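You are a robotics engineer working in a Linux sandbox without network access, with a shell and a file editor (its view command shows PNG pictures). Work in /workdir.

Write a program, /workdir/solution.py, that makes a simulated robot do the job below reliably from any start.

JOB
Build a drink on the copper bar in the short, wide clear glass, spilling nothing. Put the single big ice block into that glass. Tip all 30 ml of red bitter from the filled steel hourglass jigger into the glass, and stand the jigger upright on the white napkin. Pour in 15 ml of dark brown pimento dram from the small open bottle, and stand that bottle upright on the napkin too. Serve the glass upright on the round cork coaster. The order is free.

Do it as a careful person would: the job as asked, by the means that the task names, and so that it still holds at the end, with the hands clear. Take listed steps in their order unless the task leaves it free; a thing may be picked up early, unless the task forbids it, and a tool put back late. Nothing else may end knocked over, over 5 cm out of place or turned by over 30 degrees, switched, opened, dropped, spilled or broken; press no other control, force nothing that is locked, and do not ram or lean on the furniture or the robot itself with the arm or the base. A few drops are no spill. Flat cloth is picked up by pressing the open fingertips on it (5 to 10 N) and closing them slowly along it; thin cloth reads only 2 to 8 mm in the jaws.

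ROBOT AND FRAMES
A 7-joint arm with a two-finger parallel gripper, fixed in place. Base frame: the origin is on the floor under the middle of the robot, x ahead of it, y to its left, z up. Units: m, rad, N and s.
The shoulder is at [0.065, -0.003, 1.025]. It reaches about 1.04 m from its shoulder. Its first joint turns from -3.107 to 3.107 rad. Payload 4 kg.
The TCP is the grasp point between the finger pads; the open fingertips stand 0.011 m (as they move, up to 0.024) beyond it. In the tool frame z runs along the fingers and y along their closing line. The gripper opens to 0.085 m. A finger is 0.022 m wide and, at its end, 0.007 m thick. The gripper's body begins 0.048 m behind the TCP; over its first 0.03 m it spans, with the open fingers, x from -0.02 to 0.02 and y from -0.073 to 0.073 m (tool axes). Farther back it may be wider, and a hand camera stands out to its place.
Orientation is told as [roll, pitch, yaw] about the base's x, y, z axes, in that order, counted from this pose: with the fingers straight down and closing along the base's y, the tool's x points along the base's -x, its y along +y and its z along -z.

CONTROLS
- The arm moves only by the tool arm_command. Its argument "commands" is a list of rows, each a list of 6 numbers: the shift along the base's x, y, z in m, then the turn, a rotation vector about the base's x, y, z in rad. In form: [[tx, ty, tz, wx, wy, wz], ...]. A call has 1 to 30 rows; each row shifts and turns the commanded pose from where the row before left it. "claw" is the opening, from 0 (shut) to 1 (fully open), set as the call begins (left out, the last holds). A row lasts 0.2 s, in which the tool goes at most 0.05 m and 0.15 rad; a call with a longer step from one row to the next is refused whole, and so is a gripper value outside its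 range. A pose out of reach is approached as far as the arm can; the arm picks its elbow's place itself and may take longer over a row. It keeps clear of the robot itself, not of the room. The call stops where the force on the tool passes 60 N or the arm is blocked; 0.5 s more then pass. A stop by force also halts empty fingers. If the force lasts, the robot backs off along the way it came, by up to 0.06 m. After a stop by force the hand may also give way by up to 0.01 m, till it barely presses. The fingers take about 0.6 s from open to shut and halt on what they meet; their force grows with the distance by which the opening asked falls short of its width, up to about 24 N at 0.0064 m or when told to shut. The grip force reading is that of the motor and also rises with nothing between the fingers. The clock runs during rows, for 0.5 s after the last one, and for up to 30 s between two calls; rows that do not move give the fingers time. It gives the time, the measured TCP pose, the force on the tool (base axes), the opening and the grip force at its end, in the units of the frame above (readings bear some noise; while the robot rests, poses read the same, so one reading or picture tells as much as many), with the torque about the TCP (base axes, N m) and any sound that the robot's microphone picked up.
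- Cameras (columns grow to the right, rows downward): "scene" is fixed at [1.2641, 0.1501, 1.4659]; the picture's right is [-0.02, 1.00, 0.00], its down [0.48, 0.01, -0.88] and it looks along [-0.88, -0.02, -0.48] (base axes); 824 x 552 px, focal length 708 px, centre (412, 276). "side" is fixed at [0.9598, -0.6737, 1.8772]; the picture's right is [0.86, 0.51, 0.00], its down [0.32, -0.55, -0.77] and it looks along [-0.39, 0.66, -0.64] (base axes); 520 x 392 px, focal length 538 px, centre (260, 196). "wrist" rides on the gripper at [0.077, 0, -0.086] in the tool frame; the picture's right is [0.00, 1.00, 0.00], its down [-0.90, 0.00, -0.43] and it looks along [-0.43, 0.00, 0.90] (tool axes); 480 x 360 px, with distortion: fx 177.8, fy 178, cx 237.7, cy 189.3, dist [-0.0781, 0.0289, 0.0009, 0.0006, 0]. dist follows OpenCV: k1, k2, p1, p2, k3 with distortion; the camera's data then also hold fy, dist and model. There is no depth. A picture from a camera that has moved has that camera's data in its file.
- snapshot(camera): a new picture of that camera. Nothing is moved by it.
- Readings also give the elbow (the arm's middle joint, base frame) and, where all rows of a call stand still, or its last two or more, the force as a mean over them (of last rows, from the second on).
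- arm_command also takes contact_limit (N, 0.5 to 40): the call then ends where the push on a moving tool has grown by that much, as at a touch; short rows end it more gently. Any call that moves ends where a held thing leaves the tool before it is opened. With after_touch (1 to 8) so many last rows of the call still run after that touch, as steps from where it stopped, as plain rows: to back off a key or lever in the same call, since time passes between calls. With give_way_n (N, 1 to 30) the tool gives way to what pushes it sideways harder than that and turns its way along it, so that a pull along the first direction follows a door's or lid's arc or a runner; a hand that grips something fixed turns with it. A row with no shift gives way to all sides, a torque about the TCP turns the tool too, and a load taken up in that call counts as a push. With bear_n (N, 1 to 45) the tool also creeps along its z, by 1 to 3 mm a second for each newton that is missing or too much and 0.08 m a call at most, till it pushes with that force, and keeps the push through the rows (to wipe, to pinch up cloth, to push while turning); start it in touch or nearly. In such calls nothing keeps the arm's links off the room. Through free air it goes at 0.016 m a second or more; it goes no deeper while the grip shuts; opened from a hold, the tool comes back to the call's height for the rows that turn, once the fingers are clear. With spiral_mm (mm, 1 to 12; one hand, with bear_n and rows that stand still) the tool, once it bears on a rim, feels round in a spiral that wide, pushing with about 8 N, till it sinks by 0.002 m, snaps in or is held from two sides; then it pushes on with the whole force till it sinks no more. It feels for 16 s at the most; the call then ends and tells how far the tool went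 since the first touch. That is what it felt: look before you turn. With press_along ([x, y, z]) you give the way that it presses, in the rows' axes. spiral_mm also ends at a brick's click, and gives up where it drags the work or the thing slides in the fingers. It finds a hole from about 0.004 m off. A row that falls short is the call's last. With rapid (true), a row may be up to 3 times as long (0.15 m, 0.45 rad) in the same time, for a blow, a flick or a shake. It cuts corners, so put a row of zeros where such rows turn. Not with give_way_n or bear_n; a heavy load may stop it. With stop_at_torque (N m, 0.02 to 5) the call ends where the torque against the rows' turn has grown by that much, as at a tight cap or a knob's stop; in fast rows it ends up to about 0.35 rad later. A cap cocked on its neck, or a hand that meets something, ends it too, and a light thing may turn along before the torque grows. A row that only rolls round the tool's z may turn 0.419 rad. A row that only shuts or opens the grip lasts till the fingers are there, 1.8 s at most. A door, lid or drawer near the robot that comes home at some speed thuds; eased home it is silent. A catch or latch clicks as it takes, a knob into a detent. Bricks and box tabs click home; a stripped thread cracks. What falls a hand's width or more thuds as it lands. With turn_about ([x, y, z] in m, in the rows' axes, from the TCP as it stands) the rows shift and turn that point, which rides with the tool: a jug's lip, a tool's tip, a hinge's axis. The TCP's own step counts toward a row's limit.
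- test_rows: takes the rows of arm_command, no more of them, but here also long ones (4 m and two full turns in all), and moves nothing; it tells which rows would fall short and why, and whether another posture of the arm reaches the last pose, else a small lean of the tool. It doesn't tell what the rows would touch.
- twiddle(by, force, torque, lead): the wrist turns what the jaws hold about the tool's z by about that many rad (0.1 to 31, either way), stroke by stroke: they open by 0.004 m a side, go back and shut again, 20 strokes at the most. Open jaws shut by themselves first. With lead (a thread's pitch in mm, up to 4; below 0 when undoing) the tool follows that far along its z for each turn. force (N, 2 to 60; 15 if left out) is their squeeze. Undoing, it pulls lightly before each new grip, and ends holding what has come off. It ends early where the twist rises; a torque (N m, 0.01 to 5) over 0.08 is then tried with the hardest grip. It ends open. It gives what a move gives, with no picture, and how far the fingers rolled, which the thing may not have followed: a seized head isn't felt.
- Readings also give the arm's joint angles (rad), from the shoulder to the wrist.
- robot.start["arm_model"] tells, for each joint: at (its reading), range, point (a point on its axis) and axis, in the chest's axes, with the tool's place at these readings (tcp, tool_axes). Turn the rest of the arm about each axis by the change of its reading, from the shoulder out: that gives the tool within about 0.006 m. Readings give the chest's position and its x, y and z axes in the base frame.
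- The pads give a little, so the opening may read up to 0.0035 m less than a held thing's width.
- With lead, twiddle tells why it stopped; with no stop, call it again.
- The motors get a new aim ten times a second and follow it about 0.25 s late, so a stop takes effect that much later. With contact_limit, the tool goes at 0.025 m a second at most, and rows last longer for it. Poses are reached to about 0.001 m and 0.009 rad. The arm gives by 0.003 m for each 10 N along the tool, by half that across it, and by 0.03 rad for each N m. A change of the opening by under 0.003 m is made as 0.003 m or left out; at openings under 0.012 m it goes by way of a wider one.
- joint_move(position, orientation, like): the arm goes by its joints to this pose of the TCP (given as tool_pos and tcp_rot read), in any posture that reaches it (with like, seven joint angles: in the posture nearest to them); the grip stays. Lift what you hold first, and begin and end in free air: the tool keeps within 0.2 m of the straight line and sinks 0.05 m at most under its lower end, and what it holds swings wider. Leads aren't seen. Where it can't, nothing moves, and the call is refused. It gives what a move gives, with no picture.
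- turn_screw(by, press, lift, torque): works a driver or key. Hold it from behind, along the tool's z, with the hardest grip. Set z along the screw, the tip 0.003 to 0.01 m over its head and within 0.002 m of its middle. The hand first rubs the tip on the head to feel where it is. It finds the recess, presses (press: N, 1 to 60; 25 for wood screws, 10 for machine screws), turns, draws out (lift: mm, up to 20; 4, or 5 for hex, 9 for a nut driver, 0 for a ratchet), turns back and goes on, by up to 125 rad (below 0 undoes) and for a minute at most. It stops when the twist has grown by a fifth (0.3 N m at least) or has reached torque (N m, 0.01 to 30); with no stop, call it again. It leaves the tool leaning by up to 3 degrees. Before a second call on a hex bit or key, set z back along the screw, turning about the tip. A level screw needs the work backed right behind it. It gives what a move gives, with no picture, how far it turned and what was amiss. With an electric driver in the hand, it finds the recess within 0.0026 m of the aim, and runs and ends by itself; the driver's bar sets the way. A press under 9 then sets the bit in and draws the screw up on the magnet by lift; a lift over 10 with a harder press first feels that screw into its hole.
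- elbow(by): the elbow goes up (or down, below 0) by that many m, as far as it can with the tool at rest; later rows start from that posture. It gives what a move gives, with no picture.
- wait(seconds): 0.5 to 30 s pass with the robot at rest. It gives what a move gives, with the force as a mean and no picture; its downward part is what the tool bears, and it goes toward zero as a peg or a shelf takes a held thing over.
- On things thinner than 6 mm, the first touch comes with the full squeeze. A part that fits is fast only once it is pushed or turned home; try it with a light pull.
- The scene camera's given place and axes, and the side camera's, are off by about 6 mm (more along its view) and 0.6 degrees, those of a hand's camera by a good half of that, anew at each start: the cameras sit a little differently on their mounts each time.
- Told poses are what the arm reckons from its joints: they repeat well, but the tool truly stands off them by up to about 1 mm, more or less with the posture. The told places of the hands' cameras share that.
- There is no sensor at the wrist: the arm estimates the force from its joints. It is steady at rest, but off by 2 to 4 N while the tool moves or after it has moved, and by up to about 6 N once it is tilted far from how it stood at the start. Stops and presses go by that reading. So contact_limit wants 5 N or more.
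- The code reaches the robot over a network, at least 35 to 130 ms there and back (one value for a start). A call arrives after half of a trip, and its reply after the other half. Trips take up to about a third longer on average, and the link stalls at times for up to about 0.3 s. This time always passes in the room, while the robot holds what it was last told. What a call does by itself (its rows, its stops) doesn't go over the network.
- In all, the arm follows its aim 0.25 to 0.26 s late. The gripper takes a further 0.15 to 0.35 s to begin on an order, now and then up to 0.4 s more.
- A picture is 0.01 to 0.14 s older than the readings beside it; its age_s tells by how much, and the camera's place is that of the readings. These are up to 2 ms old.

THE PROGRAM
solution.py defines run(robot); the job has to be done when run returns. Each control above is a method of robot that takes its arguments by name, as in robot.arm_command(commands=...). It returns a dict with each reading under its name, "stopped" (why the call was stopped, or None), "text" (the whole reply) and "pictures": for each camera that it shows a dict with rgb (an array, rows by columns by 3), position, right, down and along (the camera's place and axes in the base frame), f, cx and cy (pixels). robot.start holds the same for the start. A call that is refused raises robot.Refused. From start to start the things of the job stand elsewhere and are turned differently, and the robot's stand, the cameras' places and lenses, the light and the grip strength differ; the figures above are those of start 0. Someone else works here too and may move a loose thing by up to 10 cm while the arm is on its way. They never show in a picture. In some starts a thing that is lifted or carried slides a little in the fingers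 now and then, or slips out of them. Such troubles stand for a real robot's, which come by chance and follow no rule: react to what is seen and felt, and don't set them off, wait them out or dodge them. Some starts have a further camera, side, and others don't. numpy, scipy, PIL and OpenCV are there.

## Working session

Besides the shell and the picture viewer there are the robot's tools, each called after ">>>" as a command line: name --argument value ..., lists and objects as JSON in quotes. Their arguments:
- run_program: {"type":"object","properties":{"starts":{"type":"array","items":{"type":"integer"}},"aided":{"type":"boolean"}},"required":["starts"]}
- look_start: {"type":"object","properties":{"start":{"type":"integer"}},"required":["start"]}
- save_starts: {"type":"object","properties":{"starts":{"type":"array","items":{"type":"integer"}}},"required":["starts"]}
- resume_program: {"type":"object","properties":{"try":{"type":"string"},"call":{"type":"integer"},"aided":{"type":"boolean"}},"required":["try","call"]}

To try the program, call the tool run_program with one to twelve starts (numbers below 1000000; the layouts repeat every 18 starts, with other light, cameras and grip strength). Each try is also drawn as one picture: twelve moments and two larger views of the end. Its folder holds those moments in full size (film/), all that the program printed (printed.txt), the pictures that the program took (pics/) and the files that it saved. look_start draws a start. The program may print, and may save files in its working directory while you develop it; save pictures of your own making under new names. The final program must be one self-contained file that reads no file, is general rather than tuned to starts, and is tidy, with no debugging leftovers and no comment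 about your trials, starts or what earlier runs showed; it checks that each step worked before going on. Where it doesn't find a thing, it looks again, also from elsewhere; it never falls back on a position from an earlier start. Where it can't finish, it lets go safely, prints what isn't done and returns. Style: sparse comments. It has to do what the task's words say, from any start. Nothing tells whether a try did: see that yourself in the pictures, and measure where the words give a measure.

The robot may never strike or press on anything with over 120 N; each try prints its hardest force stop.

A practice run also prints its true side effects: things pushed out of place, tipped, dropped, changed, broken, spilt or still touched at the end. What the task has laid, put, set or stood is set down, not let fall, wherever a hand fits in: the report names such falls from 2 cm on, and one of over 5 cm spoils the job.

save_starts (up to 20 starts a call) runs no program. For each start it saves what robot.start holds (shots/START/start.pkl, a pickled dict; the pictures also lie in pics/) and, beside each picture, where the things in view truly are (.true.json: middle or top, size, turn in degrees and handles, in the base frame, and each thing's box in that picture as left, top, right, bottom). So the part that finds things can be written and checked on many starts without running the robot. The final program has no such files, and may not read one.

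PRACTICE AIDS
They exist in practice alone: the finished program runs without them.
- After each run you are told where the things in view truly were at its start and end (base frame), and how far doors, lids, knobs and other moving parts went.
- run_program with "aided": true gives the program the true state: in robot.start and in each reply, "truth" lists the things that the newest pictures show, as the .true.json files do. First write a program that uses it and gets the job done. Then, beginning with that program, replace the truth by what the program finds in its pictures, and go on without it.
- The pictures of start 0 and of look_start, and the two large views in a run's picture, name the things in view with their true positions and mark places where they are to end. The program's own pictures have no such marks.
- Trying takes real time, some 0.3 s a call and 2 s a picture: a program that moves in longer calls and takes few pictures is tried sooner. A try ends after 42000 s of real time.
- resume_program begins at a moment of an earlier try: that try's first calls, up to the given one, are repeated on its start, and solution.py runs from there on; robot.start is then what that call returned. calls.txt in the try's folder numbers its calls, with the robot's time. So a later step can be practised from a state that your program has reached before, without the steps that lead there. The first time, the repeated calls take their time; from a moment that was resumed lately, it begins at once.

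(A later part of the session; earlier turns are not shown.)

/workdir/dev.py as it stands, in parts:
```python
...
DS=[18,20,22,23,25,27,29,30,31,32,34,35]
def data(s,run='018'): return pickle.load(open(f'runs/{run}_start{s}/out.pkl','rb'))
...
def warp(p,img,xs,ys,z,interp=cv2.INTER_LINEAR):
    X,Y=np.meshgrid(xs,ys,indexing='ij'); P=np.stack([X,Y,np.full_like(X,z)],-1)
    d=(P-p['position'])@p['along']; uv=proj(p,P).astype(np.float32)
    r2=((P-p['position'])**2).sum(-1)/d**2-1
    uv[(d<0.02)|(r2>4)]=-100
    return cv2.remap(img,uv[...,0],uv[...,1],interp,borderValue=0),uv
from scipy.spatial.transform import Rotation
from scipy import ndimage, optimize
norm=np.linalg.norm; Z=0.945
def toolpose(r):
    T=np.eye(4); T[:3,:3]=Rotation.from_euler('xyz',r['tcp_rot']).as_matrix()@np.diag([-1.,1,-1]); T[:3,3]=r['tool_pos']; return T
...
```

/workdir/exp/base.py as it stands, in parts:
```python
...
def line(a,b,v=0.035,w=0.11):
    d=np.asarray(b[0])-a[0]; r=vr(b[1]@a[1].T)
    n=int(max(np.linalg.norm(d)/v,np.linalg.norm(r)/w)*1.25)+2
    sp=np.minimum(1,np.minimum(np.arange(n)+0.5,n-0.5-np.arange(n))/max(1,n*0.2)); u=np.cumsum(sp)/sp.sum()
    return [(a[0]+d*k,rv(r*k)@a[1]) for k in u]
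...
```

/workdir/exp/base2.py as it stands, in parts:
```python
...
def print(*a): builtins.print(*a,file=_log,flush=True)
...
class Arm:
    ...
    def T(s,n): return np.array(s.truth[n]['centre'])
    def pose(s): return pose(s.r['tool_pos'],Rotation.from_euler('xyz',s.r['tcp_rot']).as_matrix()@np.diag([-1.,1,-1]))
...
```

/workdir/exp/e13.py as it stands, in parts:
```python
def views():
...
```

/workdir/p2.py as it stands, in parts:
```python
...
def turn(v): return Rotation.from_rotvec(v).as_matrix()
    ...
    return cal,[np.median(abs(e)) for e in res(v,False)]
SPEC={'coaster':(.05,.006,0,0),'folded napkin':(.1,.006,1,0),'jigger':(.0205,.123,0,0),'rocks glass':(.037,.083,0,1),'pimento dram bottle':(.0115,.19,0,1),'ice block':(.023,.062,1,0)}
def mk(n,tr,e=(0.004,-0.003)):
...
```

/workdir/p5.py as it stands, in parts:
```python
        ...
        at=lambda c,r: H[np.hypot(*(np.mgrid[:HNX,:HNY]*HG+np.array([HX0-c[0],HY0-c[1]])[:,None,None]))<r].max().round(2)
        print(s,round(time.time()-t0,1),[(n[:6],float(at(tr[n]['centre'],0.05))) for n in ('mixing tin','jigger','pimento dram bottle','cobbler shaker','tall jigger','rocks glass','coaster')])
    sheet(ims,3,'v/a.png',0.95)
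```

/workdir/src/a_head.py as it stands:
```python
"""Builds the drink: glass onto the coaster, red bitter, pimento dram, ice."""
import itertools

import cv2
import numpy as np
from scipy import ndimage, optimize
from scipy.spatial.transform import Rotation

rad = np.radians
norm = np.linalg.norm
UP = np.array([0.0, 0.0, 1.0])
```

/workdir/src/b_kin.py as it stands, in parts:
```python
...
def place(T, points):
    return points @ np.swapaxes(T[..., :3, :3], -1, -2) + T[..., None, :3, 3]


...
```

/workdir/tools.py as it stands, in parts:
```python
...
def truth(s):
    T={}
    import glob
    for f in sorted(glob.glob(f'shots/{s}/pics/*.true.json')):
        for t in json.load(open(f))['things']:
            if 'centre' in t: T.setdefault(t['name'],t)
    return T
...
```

View /workdir/v/a.png

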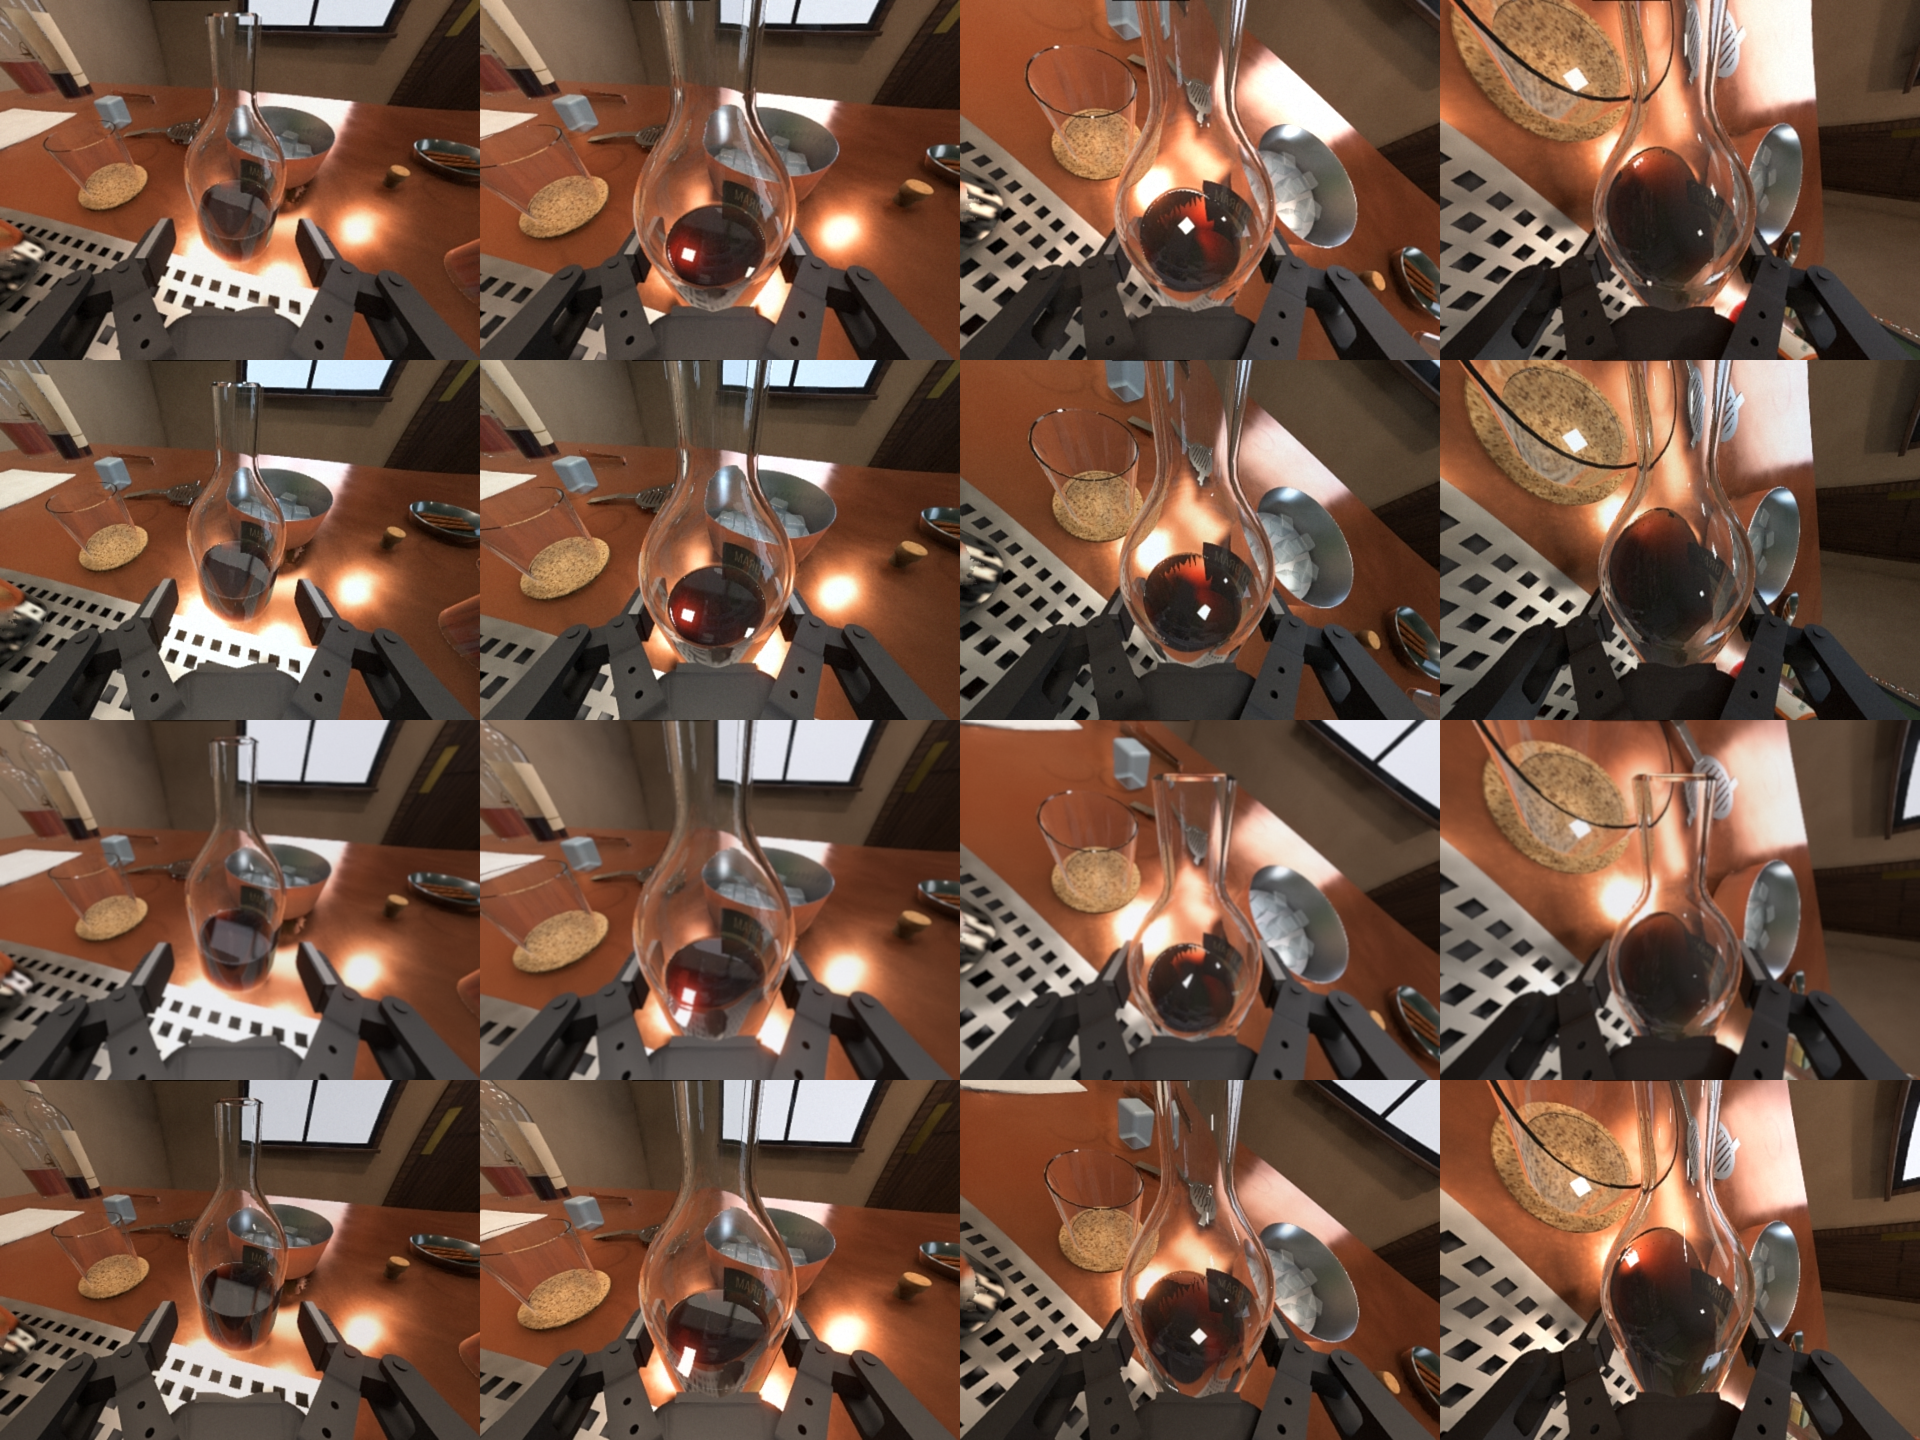

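```bash
cd /workdir && cat > src/c_see.py <<'E'
# ---------------------------------------------------------------- pictures

BAR = 0.945
CELL = 0.0025


def sample(image, uv):
    flat = np.clip(uv, -99, 9999).astype(np.float32).reshape(-1, uv.shape[-2], 2)
    parts = [cv2.remap(image, flat[i:i + 30000], None, cv2.INTER_LINEAR) for i in range(0, len(flat), 30000)]
    return np.concatenate(parts).reshape(uv.shape[:-1] + image.shape[2:])


def lattice(*axes):
    return np.stack(np.meshgrid(*axes, indexing="ij"), -1).reshape(-1, len(axes))


def span(reach, step):
    return step * np.arange(-round(reach / step), round(reach / step) + 1)


def mounted(change):
    return pose(change[:3], turn(change[3:6]))


class Lens:
    """The wrist camera: its optics and its place on the tool."""

    def __init__(self, picture, tool):
        self.K = np.array([[picture["f"], 0, picture["cx"] - 0.5],
                           [0, picture.get("fy", picture["f"]), picture["cy"] - 0.5], [0, 0, 1]])
        self.dist = np.array(picture.get("dist", np.zeros(5)), float)
        axes = np.array([picture["right"], picture["down"], picture["along"]]).T
        self.mount = np.linalg.inv(tool) @ pose(picture["position"], Rotation.from_matrix(axes).as_matrix())
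        rows, columns = picture["rgb"].shape[:2]
        pixels = lattice(np.arange(rows), np.arange(columns))[:, None, ::-1].astype(np.float32)
        flat = cv2.undistortPointsIter(pixels, self.K, self.dist, None, None, (3, 30, 1e-6))
        self.rays = np.dstack([flat.reshape(rows, columns, 2), np.ones((rows, columns))])

    def pixels(self, points):
        x, y = np.moveaxis(points[..., :2] / np.maximum(points[..., 2:], 1e-3), -1, 0)
        k1, k2, p1, p2, k3 = self.dist
        r = x * x + y * y
        gain = 1 + r * (k1 + r * (k2 + r * k3))
        bent = [x * gain + 2 * p1 * x * y + p2 * (r + 2 * x * x), y * gain + p1 * (r + 2 * y * y) + 2 * p2 * x * y]
        return np.stack(bent, -1) * np.diag(self.K)[:2] + self.K[:2, 2]

    def past_hand(self, opening):
        """Mask of the pixels that the gripper leaves free."""
        rays, eye = self.rays @ self.mount[:3, :3].T, self.mount[:3, 3]
        free = np.ones(rays.shape[:2], bool)
        for x in np.linspace(-0.014, 0.016, 7):
            hit = eye + rays * (x - eye[0]) / np.minimum(rays[..., :1], -1e-6)
            out, z = np.abs(hit[..., 1]) - opening / 2, hit[..., 2]
            finger = (out > np.minimum(0, z + 0.022) - 0.004) & (out < 0.014 - np.minimum(0, z + 0.012))
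            free &= ~(finger & (z < 0.016 + 0.15 * (0.085 - opening)) | (z < -0.045))
        free[:3] = False
        return ndimage.binary_erosion(free, iterations=2)


class View:
    """A wrist picture, with the direction of its edges and of its thin dark lines as doubled angles."""

    def __init__(self, lens, rgb, tool, opening):
        self.lens, self.rgb, self.tool = lens, rgb, tool
        self.free = lens.past_hand(opening).astype(np.float32)
        self.fields = {}

    @property
    def camera(self):
        return self.tool @ self.lens.mount

    def project(self, points):
        camera = self.camera
        return self.lens.pixels((points - camera[:3, 3]) @ camera[:3, :3])

    def tone(self):
        return np.log(self.rgb + np.float32(20))

    def field(self, lines):
        if (lines, False) not in self.fields:
            if lines:
                grey = self.tone().mean(-1)
                xx, yy, xy = (ndimage.gaussian_filter(grey, 1.1, order) for order in ((0, 2), (2, 0), (1, 1)))
                across = xx - yy + 2j * xy
                depth = np.clip(xx + yy, 0, np.abs(across))
                across *= depth ** 2 / (depth ** 2 + 0.012 ** 2) / (np.abs(across) + 1e-9)
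            else:
                slope = (cv2.Sobel(self.tone(), -1, 1, 0) + 1j * cv2.Sobel(self.tone(), -1, 0, 1)) / 8
                power = ndimage.gaussian_filter((np.abs(slope) ** 2).mean(-1), 0.7)
                across = ndimage.gaussian_filter((slope ** 2).mean(-1), 0.7) / (power + 0.035 ** 2)
            self.fields[lines, False] = np.dstack([-across.real, -across.imag, np.ones_like(self.free)]) * self.free[..., None]
        return self.fields[lines, False]

    def level_field(self, lines):
        """The field in the directions of a level plane, weighted in favour of steep sight."""
        if (lines, True) not in self.fields:
            field, rays = self.field(lines), self.lens.rays @ self.camera[:3, :3].T
            del self.fields[lines, False]
            ground = (rays[..., 0] + 1j * rays[..., 1]) / np.maximum(-rays[..., 2], 1e-3)
            along = np.sqrt(field[..., 0] + 1j * field[..., 1])
            level = np.gradient(ground, axis=1) * along.real + np.gradient(ground, axis=0) * along.imag
            weight = field[..., 2] * (np.abs(ground) < 2) / (1 + np.abs(ground) ** 2)
            level = (level * np.abs(along) / (np.abs(level) + 1e-12)) ** 2 * weight
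            self.fields[lines, True] = np.dstack([level.real, level.imag, weight]).astype(np.float32)
        return self.fields[lines, True]

    def on_plane(self, image, corner, shape, z):
        camera = self.camera
        x, y, z = np.r_[corner, z] - camera[:3, 3]
        to_camera = camera[:3, :3].T @ [[0, CELL, x], [CELL, 0, y], [0, 0, min(z, -0.01)]]
        maps = cv2.initUndistortRectifyMap(self.lens.K, self.lens.dist, np.linalg.inv(to_camera), np.eye(3),
                                           shape[::-1], cv2.CV_32FC1)
        return cv2.remap(image, *maps, cv2.INTER_LINEAR)

    def colour(self, points):
        """Median colour at those of the points that are in sight, or None."""
        uv = self.project(points)
        seen = sample(self.free, uv) > 0.99
        return np.median(sample(self.rgb, uv)[seen], 0) if seen.mean() > 0.5 else None


class Thing:
    """A thing of the job: radius over height (half the side, if square) and the pose of its foot."""

    def __init__(self, name, profile, rim=None, square=False, lines=False, sides=False):
        self.name, self.profile = name, np.array(profile) / 1000
        self.height, self.radius = self.profile[-1, 0], self.profile[:, 1].max()
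        self.rim = rim / 1000 if rim else self.profile[-1, 1]
        self.square, self.lines, self.sides = square, lines, sides
        self.at = None

    @property
    def xy(self):
        return self.at[:2, 3]

    def top_edge(self, count=48):
        """Points of the top's outline and their tangents, as complex numbers."""
        if not self.square:
            out = np.exp(2j * np.pi * np.arange(count) / count)
            return out * self.rim, out * 1j
        out = np.repeat([1, 1j, -1, -1j], count // 4)
        return out * self.rim * (1 + 1j * np.tile(np.linspace(-0.75, 0.75, count // 4), 4)), out * 1j

    def outline(self, poses, eye, sides):
        """Points and tangents of the top's edge, and of the silhouette, for each of the poses."""
        top, along = self.top_edge()
        points = np.tile(np.c_[top.real, top.imag, np.full(len(top), self.height)], (len(poses), 1, 1))
        tangents = np.tile(np.c_[along.real, along.imag, np.zeros(len(top))], (len(poses), 1, 1))
        if sides and self.sides:
            eye = place(np.linalg.inv(poses), eye[None])
            z = np.linspace(0.3, 0.98, 36) * self.height
            r = np.interp(z, *self.profile.T)
            facing = (r + np.gradient(r, z) * (eye[..., 2] - z)) / norm(eye[..., :2], axis=-1)
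            for side in (1, -1):
                a = np.arctan2(eye[..., 1], eye[..., 0]) + side * np.arccos(np.clip(facing, -0.95, 0.95))
                flank = np.stack([r * np.cos(a), r * np.sin(a), z + 0 * a], -1)
                points = np.concatenate([points, flank], 1)
                tangents = np.concatenate([tangents, np.gradient(flank, axis=1)], 1)
        return place(poses, points), tangents @ np.swapaxes(poses[:, :3, :3], 1, 2)


def drawn(view, thing, poses, sides):
    """Pixels of the thing's outline in a view, and its unit directions as complex numbers."""
    points, tangents = thing.outline(poses, view.camera[:3, 3], sides)
    uv = view.project(points)
    along = (view.project(points + 1e-3 * tangents) - uv) @ [1, 1j]
    return uv, along / (np.abs(along) + 1e-12)


def agreement(view, thing, poses, sides=False):
    """For each pose, how well the picture's edges run along the thing's outline, and the part in sight."""
    uv, along = drawn(view, thing, poses, sides)
    found = sample(view.field(thing.lines), uv)
    seen = found[..., 2].mean(1)
    fit = ((found[..., 0] - 1j * found[..., 1]) * along ** 2).real.mean(1)
    return fit / np.maximum(seen, 0.4), seen


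def edges_near(view, thing, uv, along, reach):
    """The strongest edge across each point of an outline, and whether there is one."""
    steps = span(reach + 1.5, 0.5)
    across = np.stack([-along.imag, along.real], -1)
    scan = uv[:, None] + steps[:, None] * across[:, None]
    tone = sample(view.tone(), scan)
    if thing.lines:
        strength = 3 * ndimage.gaussian_filter(tone.mean(-1), (0.8, 1.8), (0, 2), mode="nearest")
    else:
        strength = norm(ndimage.gaussian_filter(tone, (0.5, 1.2, 0), (0, 1, 0), mode="nearest"), axis=-1)
    k = np.argmax((strength * np.exp(-0.5 * (steps / reach) ** 2))[:, 2:-2], 1) + 2
    before, peak, after = (strength[np.arange(len(k)), k + i] for i in (-1, 0, 1))
    good = (peak >= np.maximum(np.maximum(before, after), 0.02)) & (sample(view.free, scan).min(1) > 0.99)
    offset = steps[k] + (before - after) / np.minimum(before + after - 2 * peak, -1e-9) / 4 * good
    return uv + offset[:, None] * across, across * good[:, None]


def settle(sights, draw, spread, reaches):
    """Parameters, about zero within spread, for which the drawn outlines lie on the pictures' edges."""
    x = np.zeros(len(spread))
    for reach in reaches:
        found = [edges_near(view, thing, uv[0], along[0], reach) for (view, thing), (uv, along) in zip(sights, draw(x))]
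        edge, across = (np.concatenate(part) for part in zip(*found))

        def miss(x):
            return ((np.concatenate([uv[0] for uv, _ in draw(x)]) - edge) * across).sum(1)

        base = miss(x)
        J = np.array([(miss(x + 0.01 * step) - base) / 0.01 for step in np.diag(spread)]).T
        step = np.zeros(len(x))
        for scale in np.linspace(reach, 0.6, 8):
            weight = 0.7 / (1 + ((base + J @ step) / scale) ** 2)
            step = -np.linalg.solve(J.T * weight @ J + np.eye(len(x)), J.T * weight @ base + x / spread)
        x = x + step * spread
    return x


def nudged(T, x):
    """T shifted on the level by x[:2] and turned about its own place by x[2]; x may be many."""
    x = np.atleast_2d(x)
    out = np.tile(T, (len(x), 1, 1))
    out[:, :2, 3] += x[:, :2]
    out[:, :3, :3] = turn(x[:, 2:3] * UP) @ T[:3, :3]
    return out


def refined(views, thing, at, sides=False):
    def draw(x):
        return [drawn(view, thing, nudged(at, x), sides) for view in views]

    return nudged(at, settle([(view, thing) for view in views], draw, np.array([0.01, 0.01, 0.2]), (3, 2)))[0]


def calibrate(lens, views, things):
    """Corrects the camera's mount so that flat things lie at one place in all views."""
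    mount = lens.mount
    sights = [(view, thing) for thing in things for view in views
              if agreement(view, thing, thing.at[None])[1][0] > 0.5 and norm(thing.xy - view.camera[:2, 3]) < 0.5]
    rims = [thing.rim for thing in things]

    def draw(x):
        lens.mount = mount @ mounted(x)
        own = dict(zip(things, x[6:].reshape(-1, 4)))
        for thing, rim in zip(things, rims):
            thing.rim = rim + own[thing][3]
        return [drawn(view, thing, nudged(thing.at, own[thing]), False) for view, thing in sights]

    x = settle(sights, draw, np.r_[[0.004] * 3, [0.005] * 3, [0.01, 0.01, 0.2, 0.001] * len(things)], (6, 4, 2, 2))
    draw(x)
    for thing, own in zip(things, x[6:].reshape(-1, 4)):
        thing.at = nudged(thing.at, own)[0]


class Patch:
    """A rectangle of the bar, in which level outlines are sought in many views at once."""

    def __init__(self, low, high):
        self.corner = np.array(low)
        self.shape = tuple(fft.next_fast_len(int(n)) for n in (np.array(high) - low) / CELL)

    def spectrum(self, views, z, lines=False, doubt=1.5):
        total = sum(view.on_plane(view.level_field(lines), self.corner, self.shape, z) for view in views)
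        return fft.fft2((total[..., 0] + 1j * total[..., 1]) / (total[..., 2] + doubt))

    def stencil(self, points, tangents):
        fx, fy = (-2j * np.pi * fft.fftfreq(n, CELL)[:, None] for n in self.shape)
        kernel = (np.exp(-fx * points.real) * np.conj(tangents) ** 2) @ np.exp(-fy * points.imag).T
        return (kernel / len(points)).astype(np.complex64)

    def peaks(self, score, least):
        """Local maxima over the patch and any axes before it, the best first."""
        index = np.argwhere((score == ndimage.maximum_filter(score, 9)) & (score > least))
        index = index[np.argsort(-score[tuple(index.T)])]
        return [(tuple(i), self.corner + CELL * i[-2:]) for i in index]

    def candidates(self, views, thing, foot, doubt=1.5):
        """Likely poses of a thing that stands at the height foot, with their scores, the best first."""
        spectrum = self.spectrum(views, foot + thing.height, thing.lines, doubt)
        yaws = rad(np.arange(0, 90, 2 if thing.rim > 0.05 else 6)) if thing.square else [0]
        points, tangents = thing.top_edge(96)
        scores = np.array([fft.ifft2(spectrum * self.stencil(points * spin, tangents * spin)).real
                           for spin in np.exp(1j * np.array(yaws))])
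        best, yaw = scores.max(0), scores.argmax(0)
        return [(best[i], pose(np.r_[xy, foot], turn(yaws[yaw[i]] * UP))) for i, xy in self.peaks(best, 0.08)[:8]]

    def rims(self, views):
        """Level circles above the bar, as rows of score, x, y, radius and height."""
        heights, radii = np.arange(0.03, 0.35, 0.006), np.r_[0.012:0.052:0.002, 0.052:0.096:0.003]
        out = np.exp(2j * np.pi * np.arange(96) / 96)
        stencils = [self.stencil(out * r, out * 1j) * np.float32(min(1, r / 0.03) ** 0.3) for r in radii]
        best, size = [], []
        for h in heights:
            spectrum = self.spectrum(views, BAR + h, doubt=2.5)
            scores = np.array([fft.ifft2(spectrum * s).real for s in stencils[:len(radii) if h < 0.11 else 20]])
            best.append(scores.max(0))
            size.append(scores.argmax(0).astype(np.uint8))
        best, size = np.array(best), np.array(size)
        return np.array([[best[i], *xy, radii[size[i]], heights[i[0]]] for i, xy in self.peaks(best, 0.1)])


E
sed -i 's/from scipy import ndimage, optimize/from scipy import fft, ndimage/' src/a_head.py
cat > lib.py <<'E'
from dev import *
for f in ('a_head','b_kin','c_see'): exec(compile(open(f'/workdir/src/{f}.py').read(),f,'exec'))
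def things():
    return dict(zip(['rocks glass','jigger','pimento dram bottle','ice block','coaster','folded napkin'],[
     Thing('glass',[(0,37),(83,38.5)],rim=37.2,lines=True),Thing('jigger',[(0,19),(48,10.5),(123,20.5)],sides=True),
     Thing('bottle',[(0,41),(97,41),(110,38),(120,33),(130,26),(140,19),(150,14),(156,13),(190,13)],rim=12,sides=True),
     Thing('ice',[(0,23),(62,23)],square=True),Thing('coaster',[(0,50),(6,50)]),Thing('napkin',[(0,100),(6,100)],square=True)]))
def load_views(s,run='018'):
    W=[p for p in data(s,run) if p['cam']=='wrist' and p['read']]; lens=Lens(W[0],toolpose(W[0]['read']))
    V=[View(lens,p['rgb'],toolpose(p['read']),p['read']['width']) for p in W]
    for v,p in zip(V,W): v.tag=p['tag']; v.truth=p['truth']
    return lens,V,W[-1]['truth']
def disc(at,r,z):
    g=lattice(span(r,r/3),span(r,r/3),[z]); return place(at,g[norm(g[:,:2],axis=1)<=r])
E
cat > t2.py <<'E'
from lib import *
M={}
for s in DS:
    t0=time.time(); lens,V,tr=load_views(s); TH=things(); H=V[:23]; P=Patch([0.18,-0.72],[1.0,0.72]); line=[]
    for n in ('coaster','folded napkin'):
        C=P.candidates(H,TH[n],BAR); TH[n].at=C[0][1]; line.append('%s %.2f/%.2f %s'%(n[:4],C[0][0],C[1][0],np.round((TH[n].xy-tr[n]['centre'][:2])*1e3)))
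    t1=time.time(); calibrate(lens,H,[TH['coaster'],TH['folded napkin']]); M[s]=lens.mount
    print(s,*line,[np.round((TH[n].xy-tr[n]['centre'][:2])*1e3,1) for n in ('coaster','folded napkin')],round(t1-t0,1),round(time.time()-t1,1))
    for n in list(TH)[:4]:
        C=P.candidates(H,TH[n],BAR); print('    ',n[:5],' '.join(('*' if norm(a[:2,3]-tr[n]['centre'][:2])<0.006 else '')+'%.2f'%v for v,a in C[:5]),end='')
    print()
pickle.dump(M,open('mounts.pkl','wb'))
E
python t2.py
```

```text
18 coas 0.60/0.50 [-2.  3.] fold 0.71/0.35 [-4.  1.] [array([-0.4,  0.3]), array([-1.6, -0.3])] 2.3 0.6
     rocks *0.31 0.21 0.19 0.17 0.17     jigge *0.51 0.37 0.32 0.26 0.26     pimen *0.46 0.30 0.17 0.17 0.17     ice b *0.56 0.28 0.25 0.24 0.24
20 coas 0.56/0.42 [-3.  3.] fold 0.57/0.29 [-7. -0.] [array([1.6, 0.4]), array([0.3, 1. ])] 1.8 0.6
     rocks *0.22 0.21 0.17 0.16 0.15     jigge *0.42 0.36 0.34 0.27 0.26     pimen *0.43 0.19 0.15 0.15 0.15     ice b *0.51 0.21 0.21 0.20 0.19
22 coas 0.62/0.44 [ 2. -2.] fold 0.68/0.29 [ 1. -3.] [array([2.6, 0.6]), array([2.4, 0.4])] 1.8 0.6
     rocks *0.29 0.21 0.19 0.17 0.17     jigge *0.59 0.36 0.34 0.25 0.22     pimen *0.41 0.23 0.18 0.17 0.17     ice b *0.60 0.27 0.24 0.24 0.23
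23 coas 0.63/0.42 [0. 0.] fold 0.63/0.30 [-3.  1.] [array([0.9, 0. ]), array([ 0.1, -0.5])] 1.8 0.7
     rocks *0.35 0.24 0.18 0.16 0.15     jigge *0.46 0.38 0.37 0.26 0.25     pimen *0.51 0.25 0.19 0.16 0.16     ice b *0.54 0.24 0.24 0.23 0.22
25 coas 0.52/0.48 [-2. -0.] fold 0.52/0.25 [-4. -8.] [array([-1.5, -0.9]), array([-1.2, -2.7])] 1.9 0.6
     rocks *0.29 0.22 0.21 0.20 0.17     jigge *0.45 0.37 0.31 0.23 0.23     pimen *0.47 0.23 0.18 0.17 0.16     ice b *0.56 0.28 0.26 0.25 0.23
27 coas 0.50/0.37 [ -1. -10.] fold 0.61/0.27 [ 3. -8.] [array([ 0.2, -1.1]), array([ 0.7, -1.6])] 1.8 0.6
     rocks *0.46 0.20 0.18 0.15 0.15     jigge *0.48 0.37 0.36 0.25 0.23     pimen *0.42 0.23 0.18 0.17 0.16     ice b *0.55 0.24 0.22 0.22 0.21
29 coas 0.64/0.47 [-2.  0.] fold 0.62/0.28 [-4. -4.] [array([-1.5, -1. ]), array([-1.3, -1.7])] 1.8 0.6
     rocks *0.27 0.22 0.21 0.19 0.19     jigge *0.42 0.36 0.31 0.24 0.21     pimen *0.45 0.27 0.25 0.19 0.17     ice b *0.58 0.26 0.25 0.21 0.20
30 coas 0.62/0.41 [-2.  0.] fold 0.65/0.30 [-3. -1.] [array([-1.1, -0.7]), array([-1.8, -1.9])] 1.7 0.6
     rocks *0.30 0.25 0.20 0.17 0.16     jigge *0.45 0.36 0.35 0.25 0.24     pimen *0.49 0.21 0.21 0.17 0.17     ice b *0.56 0.24 0.22 0.22 0.22
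31 coas 0.59/0.46 [-2.  3.] fold 0.75/0.31 [-7.  1.] [array([-0.5,  0.5]), array([-1.3, -0.1])] 1.8 0.6
     rocks 0.19 *0.19 0.19 0.18 0.15     jigge *0.44 0.37 0.34 0.27 0.25     pimen *0.36 0.21 0.19 0.18 0.16     ice b *0.58 0.26 0.25 0.24 0.23
32 coas 0.55/0.46 [-5. -2.] fold 0.67/0.28 [-3. -6.] [array([ 0.3, -1.3]), array([ 0.3, -2.2])] 1.9 0.6
     rocks *0.26 0.22 0.18 0.14 0.13     jigge *0.45 0.40 0.35 0.24 0.22     pimen *0.48 0.25 0.19 0.16 0.16     ice b *0.56 0.24 0.24 0.23 0.22
34 coas 0.58/0.48 [3. 3.] fold 0.58/0.26 [-1.  1.] [array([ 0.6, -0.4]), array([ 0.5, -1.3])] 2.0 0.6
     rocks *0.32 0.21 0.18 0.16 0.13     jigge *0.54 0.40 0.37 0.24 0.23     pimen *0.51 0.25 0.19 0.16 0.16     ice b *0.61 0.29 0.22 0.20 0.20
35 coas 0.53/0.41 [-2.  3.] fold 0.58/0.29 [-4.  2.] [array([ 0.3, -0.8]), array([-0.2, -0.3])] 1.8 0.6
     rocks *0.29 0.19 0.17 0.15 0.13     jigge *0.43 0.36 0.36 0.27 0.23     pimen *0.42 0.25 0.17 0.15 0.15     ice b *0.53 0.25 0.21 0.20 0.20
```

```bash
cd /workdir && cat > t3.py <<'E'
from lib import *
M={}
for s in DS:
    lens,V,tr=load_views(s); TH=things(); H=V[:36]; P=Patch([0.18,-0.72],[1.0,0.72]); line=[]
    for n in ('coaster','folded napkin'): TH[n].at=P.candidates(H,TH[n],BAR)[0][1]
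    calibrate(lens,H,[TH['coaster'],TH['folded napkin']]); M[s]=lens.mount
    for v in V: v.fields={}
    print(s,[np.round((TH[n].xy-tr[n]['centre'][:2])*1e3,1) for n in ('coaster','folded napkin')])
    for n,r,z in (('rocks glass',.025,.03),('jigger',.008,.1),('pimento dram bottle',.025,.045),('ice block',.015,.06),('coaster',.035,.006)):
        C=P.candidates(H,TH[n],BAR); o=[]
        for v,a in C[:3 if n!='coaster' else 2]:
            steep=sorted(V,key=lambda w:norm(w.camera[:2,3]-a[:2,3])/(w.camera[2,3]-BAR-z)); cols=[c for c in (w.colour(disc(a,r,z)) for w in steep[:8]) if c is not None][:4]
            hit=norm(a[:2,3]-tr[n]['centre'][:2])<0.006
            o.append(('*' if hit else '')+'%.2f %s'%(v,np.median(cols,0).astype(int) if cols else None))
        print('  ',n[:5],*o)
pickle.dump(M,open('mounts.pkl','wb'))
E
python t3.py > o.txt; grep -v "^  " o.txt | tr '\n' ' '; for k in rocks jigge pimen "ice b" coast; do echo; grep "$k" o.txt; done
```

```text
18 [array([-0.2,  0.2]), array([-1.6, -0.3])] 20 [array([1. , 0.1]), array([-0.6,  0.8])] 22 [array([1.5, 1. ]), array([0.6, 0.6])] 23 [array([ 0.2, -0.3]), array([-0.8, -1. ])] 25 [array([-1. , -0.6]), array([-1.8, -2. ])] 27 [array([ 0.2, -0.6]), array([-0.3, -1.4])] 29 [array([-1.3, -0.9]), array([-1.5, -1.8])] 30 [array([-1.5, -0.5]), array([-2.5, -1.8])] 31 [array([-0.2,  0.6]), array([-1.3,  0.5])] 32 [array([-0.1, -0.5]), array([-0.9, -1.7])] 34 [array([-0. , -0.2]), array([-0.3, -1.3])] 35 [array([-0.2, -0.7]), array([-0.8, -0.6])] 
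   rocks *0.40 [241 231 204] 0.17 [76 51 40] 0.17 [73 53 42]
   rocks *0.31 [233 227 215] 0.18 [100  80  62] 0.16 [74 45 37]
   rocks *0.39 [224 207 196] 0.20 [59 38 32] 0.17 [84 69 55]
   rocks *0.39 [206 199 197] 0.19 [84 71 62] 0.18 [68 47 41]
   rocks *0.33 [249 245 233] 0.20 [67 49 42] 0.17 [178 127 108]
   rocks *0.55 [221 144 101] 0.17 [88 72 56] 0.15 [62 42 34]
   rocks *0.34 [217 201 190] 0.19 [64 40 34] 0.18 [60 42 35]
   rocks *0.35 [252 249 246] 0.18 [70 48 41] 0.18 [94 76 64]
   rocks *0.24 [253 253 251] 0.17 [83 54 40] 0.14 [97 78 62]
   rocks *0.33 [241 253 253] 0.21 [58 44 41] 0.16 [83 74 61]
   rocks *0.36 [254 252 244] 0.21 [71 47 40] 0.16 [110  84  64]
   rocks *0.35 [212 192 177] 0.16 [83 65 50] 0.15 [64 40 35]

   jigge *0.55 [70 37 24] 0.37 [63 38 23] 0.35 [80 57 36]
   jigge *0.52 [51 28 21] 0.36 [58 43 30] 0.35 [68 56 42]
   jigge *0.64 [32 13  9] 0.37 [45 31 21] 0.34 [56 43 31]
   jigge *0.53 [44 27 24] 0.38 [51 36 28] 0.36 [65 55 43]
   jigge *0.48 [52 26 18] 0.39 [77 59 42] 0.32 [60 43 28]
   jigge *0.56 [47 22 15] 0.37 [46 32 22] 0.37 [59 47 34]
   jigge *0.52 [29 16 14] 0.38 [52 39 29] 0.32 [42 29 19]
   jigge *0.52 [61 27 20] 0.37 [48 37 26] 0.36 [64 52 40]
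   jigge *0.44 [80 34 24] 0.37 [62 46 31] 0.35 [53 36 21]
   jigge *0.46 [60 39 33] 0.39 [74 63 49] 0.37 [56 44 33]
   jigge *0.58 [57 23 16] 0.40 [76 55 37] 0.38 [58 41 26]
   jigge *0.49 [47 27 23] 0.36 [67 53 37] 0.36 [52 35 23]

   pimen *0.51 [72 52 42] 0.29 [79 61 48] 0.17 [177 123  96]
   pimen *0.44 [66 46 39] 0.18 [74 59 51] 0.15 [113  62  40]
   pimen *0.44 [58 38 34] 0.23 [59 47 40] 0.17 [143  85  61]
   pimen *0.56 [64 45 39] 0.24 [98 71 60] 0.16 [138  78  55]
   pimen *0.54 [66 48 42] 0.23 [80 60 48] 0.17 [210 192 173]
   pimen *0.42 [63 40 35] 0.22 [89 70 54] 0.16 [100  82  72]
   pimen *0.55 [55 41 34] 0.25 [67 55 47] 0.20 [91 80 72]
   pimen *0.53 [61 40 37] 0.21 [85 73 61] 0.19 [162  86  57]
   pimen *0.37 [76 50 37] 0.22 [68 55 46] 0.17 [78 51 34]
   pimen *0.54 [55 44 40] 0.24 [68 63 57] 0.19 [120 110  96]
   pimen *0.57 [76 46 40] 0.25 [75 58 46] 0.20 [134 101  85]
   pimen *0.41 [65 40 34] 0.25 [78 63 53] 0.15 [146 107  94]

   ice b *0.59 [244 219 196] 0.23 [200 122  85] 0.23 [252 155  97]
   ice b *0.56 [222 208 193] 0.22 [74 46 37] 0.21 [248 253 254]
   ice b *0.63 [206 183 179] 0.27 [54 37 33] 0.23 [131  83  61]
   ice b *0.53 [216 202 201] 0.24 [77 46 39] 0.22 [172  98  66]
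   ice b *0.59 [250 228 210] 0.29 [201 158 130] 0.24 [80 51 43]
   ice b *0.56 [225 219 212] 0.23 [61 39 35] 0.22 [209 126  85]
   ice b *0.61 [206 190 183] 0.27 [169 133 110] 0.24 [63 38 34]
   ice b *0.56 [206 185 187] 0.24 [66 44 38] 0.22 [173 131 111]
   ice b *0.62 [230 191 173] 0.26 [84 48 35] 0.22 [242 180 128]
   ice b *0.64 [190 200 205] 0.24 [238 199 161] 0.24 [65 50 45]
   ice b *0.65 [229 198 185] 0.27 [69 45 40] 0.23 [255 200 150]
   ice b *0.58 [201 179 169] 0.26 [179 100  65] 0.22 [188 103  63]

   coast *0.72 [252 191 116] 0.49 [99 71 46]
   coast *0.63 [236 181 118] 0.41 [88 66 50]
   coast *0.74 [224 162 106] 0.45 [77 57 39]
   coast *0.69 [213 160 112] 0.41 [74 57 41]
   coast *0.71 [253 197 126] 0.45 [94 70 48]
   coast *0.72 [217 164 110] 0.39 [83 61 40]
   coast *0.72 [222 164 108] 0.45 [78 57 40]
   coast *0.68 [238 176 121] 0.39 [83 60 48]
   coast *0.69 [229 170 106] 0.46 [104  62  43]
   coast *0.70 [216 176 120] 0.47 [96 75 57]
   coast *0.68 [240 178 113] 0.47 [98 67 46]
   coast *0.68 [224 160 102] 0.41 [77 52 37]
```

```bash
cd /workdir && cat > t4.py <<'E'
from lib import *
B=things()['pimento dram bottle']
def slid(T,at,x):
    """x rows: along the axis, ahead, aside, turn about tool y"""
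    y=T[:3,1]; ax=at[:3,2]; R=turn(x[:,3:]*y); out=np.tile(at,(len(x),1,1))
    out[:,:3,:3]=R@at[:3,:3]; out[:,:3,3]=T[:3,3]+(R@(at[:3,3]-T[:3,3]+x[:,:3]@np.array([ax,np.cross(ax,y),y]))[...,None])[...,0]
    return out
X=lattice(np.arange(-0.044,0.011,0.002),span(0.012,0.002),[0],rad(span(24,2)))
for s in range(72,271,18):
    lens,V,tr=load_views(s,'017'); g=[v for v in V if v.tag=='grip']
    if not g: continue
    g=g[0]; at=pose(np.r_[g.truth['pimento dram bottle']['centre'][:2],BAR]); rel=np.linalg.inv(g.tool)@at
    def draw(x):
        lens.mount=m0@mounted(np.r_[x,0,0,0]); return [drawn(g,B,at[None],True)]
    m0=lens.mount; x=settle([(g,B)],draw,np.array([.003,.003,.004]),(8,4,3)); draw(x)
    o=[]
    for v in V:
        if v.tag in ('grip',30,64,84,'settled'):
            t0=time.time(); P=slid(v.tool,v.tool@rel,X); sc,seen=agreement(v,B,P,True); k=np.argmax(sc-0.001*norm(X/[.002,.002,1,rad(2)],axis=1)); k0=np.argmin(norm(X,axis=1))
            o.append('%s %s %.2f/%.2f'%(v.tag,np.round(X[k][[0,1,3]]*[1e3,1e3,57.3]).astype(int),sc[k],sc[k0]))
    print(s,np.round(x*1e3,1),*o,round(time.time()-t0,2))
E
python t4.py
```

```text
72 [ 1.6 -0.1  1. ] grip [ -4   8 -10] 0.60/0.13 30 [-8 12  0] 0.69/0.25 64 [-10  10  -8] 0.71/0.23 84 [-8 10 10] 0.66/0.16 settled [-10  10  -6] 0.72/0.27 0.22
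90 [ 0.1 -0.2  1.5] grip [-14  10  -4] 0.63/0.21 30 [-10  12  -4] 0.77/0.16 64 [ -6  10 -12] 0.70/0.26 84 [-10  12  -4] 0.66/0.25 settled [-12  12  -6] 0.73/0.31 0.21
108 [-0.7 -0.8 -0.2] grip [  6   4 -18] 0.72/0.55 30 [ 2 10  2] 0.68/0.61 64 [-14  10   6] 0.70/0.55 84 [  8   2 -20] 0.76/0.62 settled [-4 10 -6] 0.70/0.55 0.24
126 [ 1.5 -1.1 -3.7] grip [-2  8 -8] 0.72/0.56 30 [-26  -4   0] 0.62/0.12 64 [-26  -4   0] 0.63/0.10 84 [-26  -2   0] 0.64/0.08 settled [-26  -4   0] 0.56/0.10 0.25
144 [ 1.4  1.4 -2.8] grip [  4   6 -14] 0.76/0.50 30 [ -2   2 -12] 0.77/0.59 64 [  4  -4 -18] 0.70/0.58 84 [-6 12 -4] 0.74/0.58 settled [  4  -6 -20] 0.71/0.57 0.22
162 [-0.6  0.2 -4.8] grip [-4 10  4] 0.76/0.54 30 [-6  8  6] 0.78/0.48 64 [  0  10 -10] 0.75/0.55 84 [-2 10 -6] 0.78/0.50 settled [  0   0 -12] 0.73/0.50 0.2
180 [ 1.7  0.7 -2.7] grip [ -2   2 -12] 0.73/0.54 30 [  4   4 -16] 0.75/0.61 64 [  2   2 -16] 0.79/0.49 84 [  2   2 -16] 0.79/0.47 settled [-10  12  -2] 0.78/0.52 0.23
198 [1.4 0.4 0.6] grip [-12   6  12] 0.50/0.22 30 [-14  12   6] 0.54/0.24 64 [-12   8   8] 0.51/0.25 84 [-14   8   8] 0.53/0.26 settled [-12  12   4] 0.54/0.22 0.22
216 [ 1.1  3.1 -4.8] grip [-8 12  4] 0.79/0.58 30 [-6 10  6] 0.80/0.66 64 [-2  8  6] 0.77/0.61 84 [-6  4  2] 0.72/0.53 settled [-2  8  6] 0.77/0.62 0.26
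234 [ 0.6  2.5 -0.9] grip [-6 10  6] 0.69/0.49 30 [0 8 8] 0.70/0.52 64 [-6  8  4] 0.67/0.45 84 [-4  6  8] 0.72/0.52 settled [-6  8  4] 0.71/0.49 0.19
252 [-0.2  1.  -0.1] grip [-4  8  4] 0.67/0.58 30 [-6 10  2] 0.69/0.53 64 [-6  6  6] 0.66/0.43 84 [-4  6  6] 0.63/0.40 settled [-10   6   4] 0.65/0.49 0.2
270 [-0.9  0.6 -4.5] grip [-4  6  4] 0.65/0.63 30 [-2  6  4] 0.71/0.67 64 [-10   4   2] 0.80/0.55 84 [-12   8  -4] 0.79/0.51 settled [-12   8   4] 0.77/0.54 0.23
```

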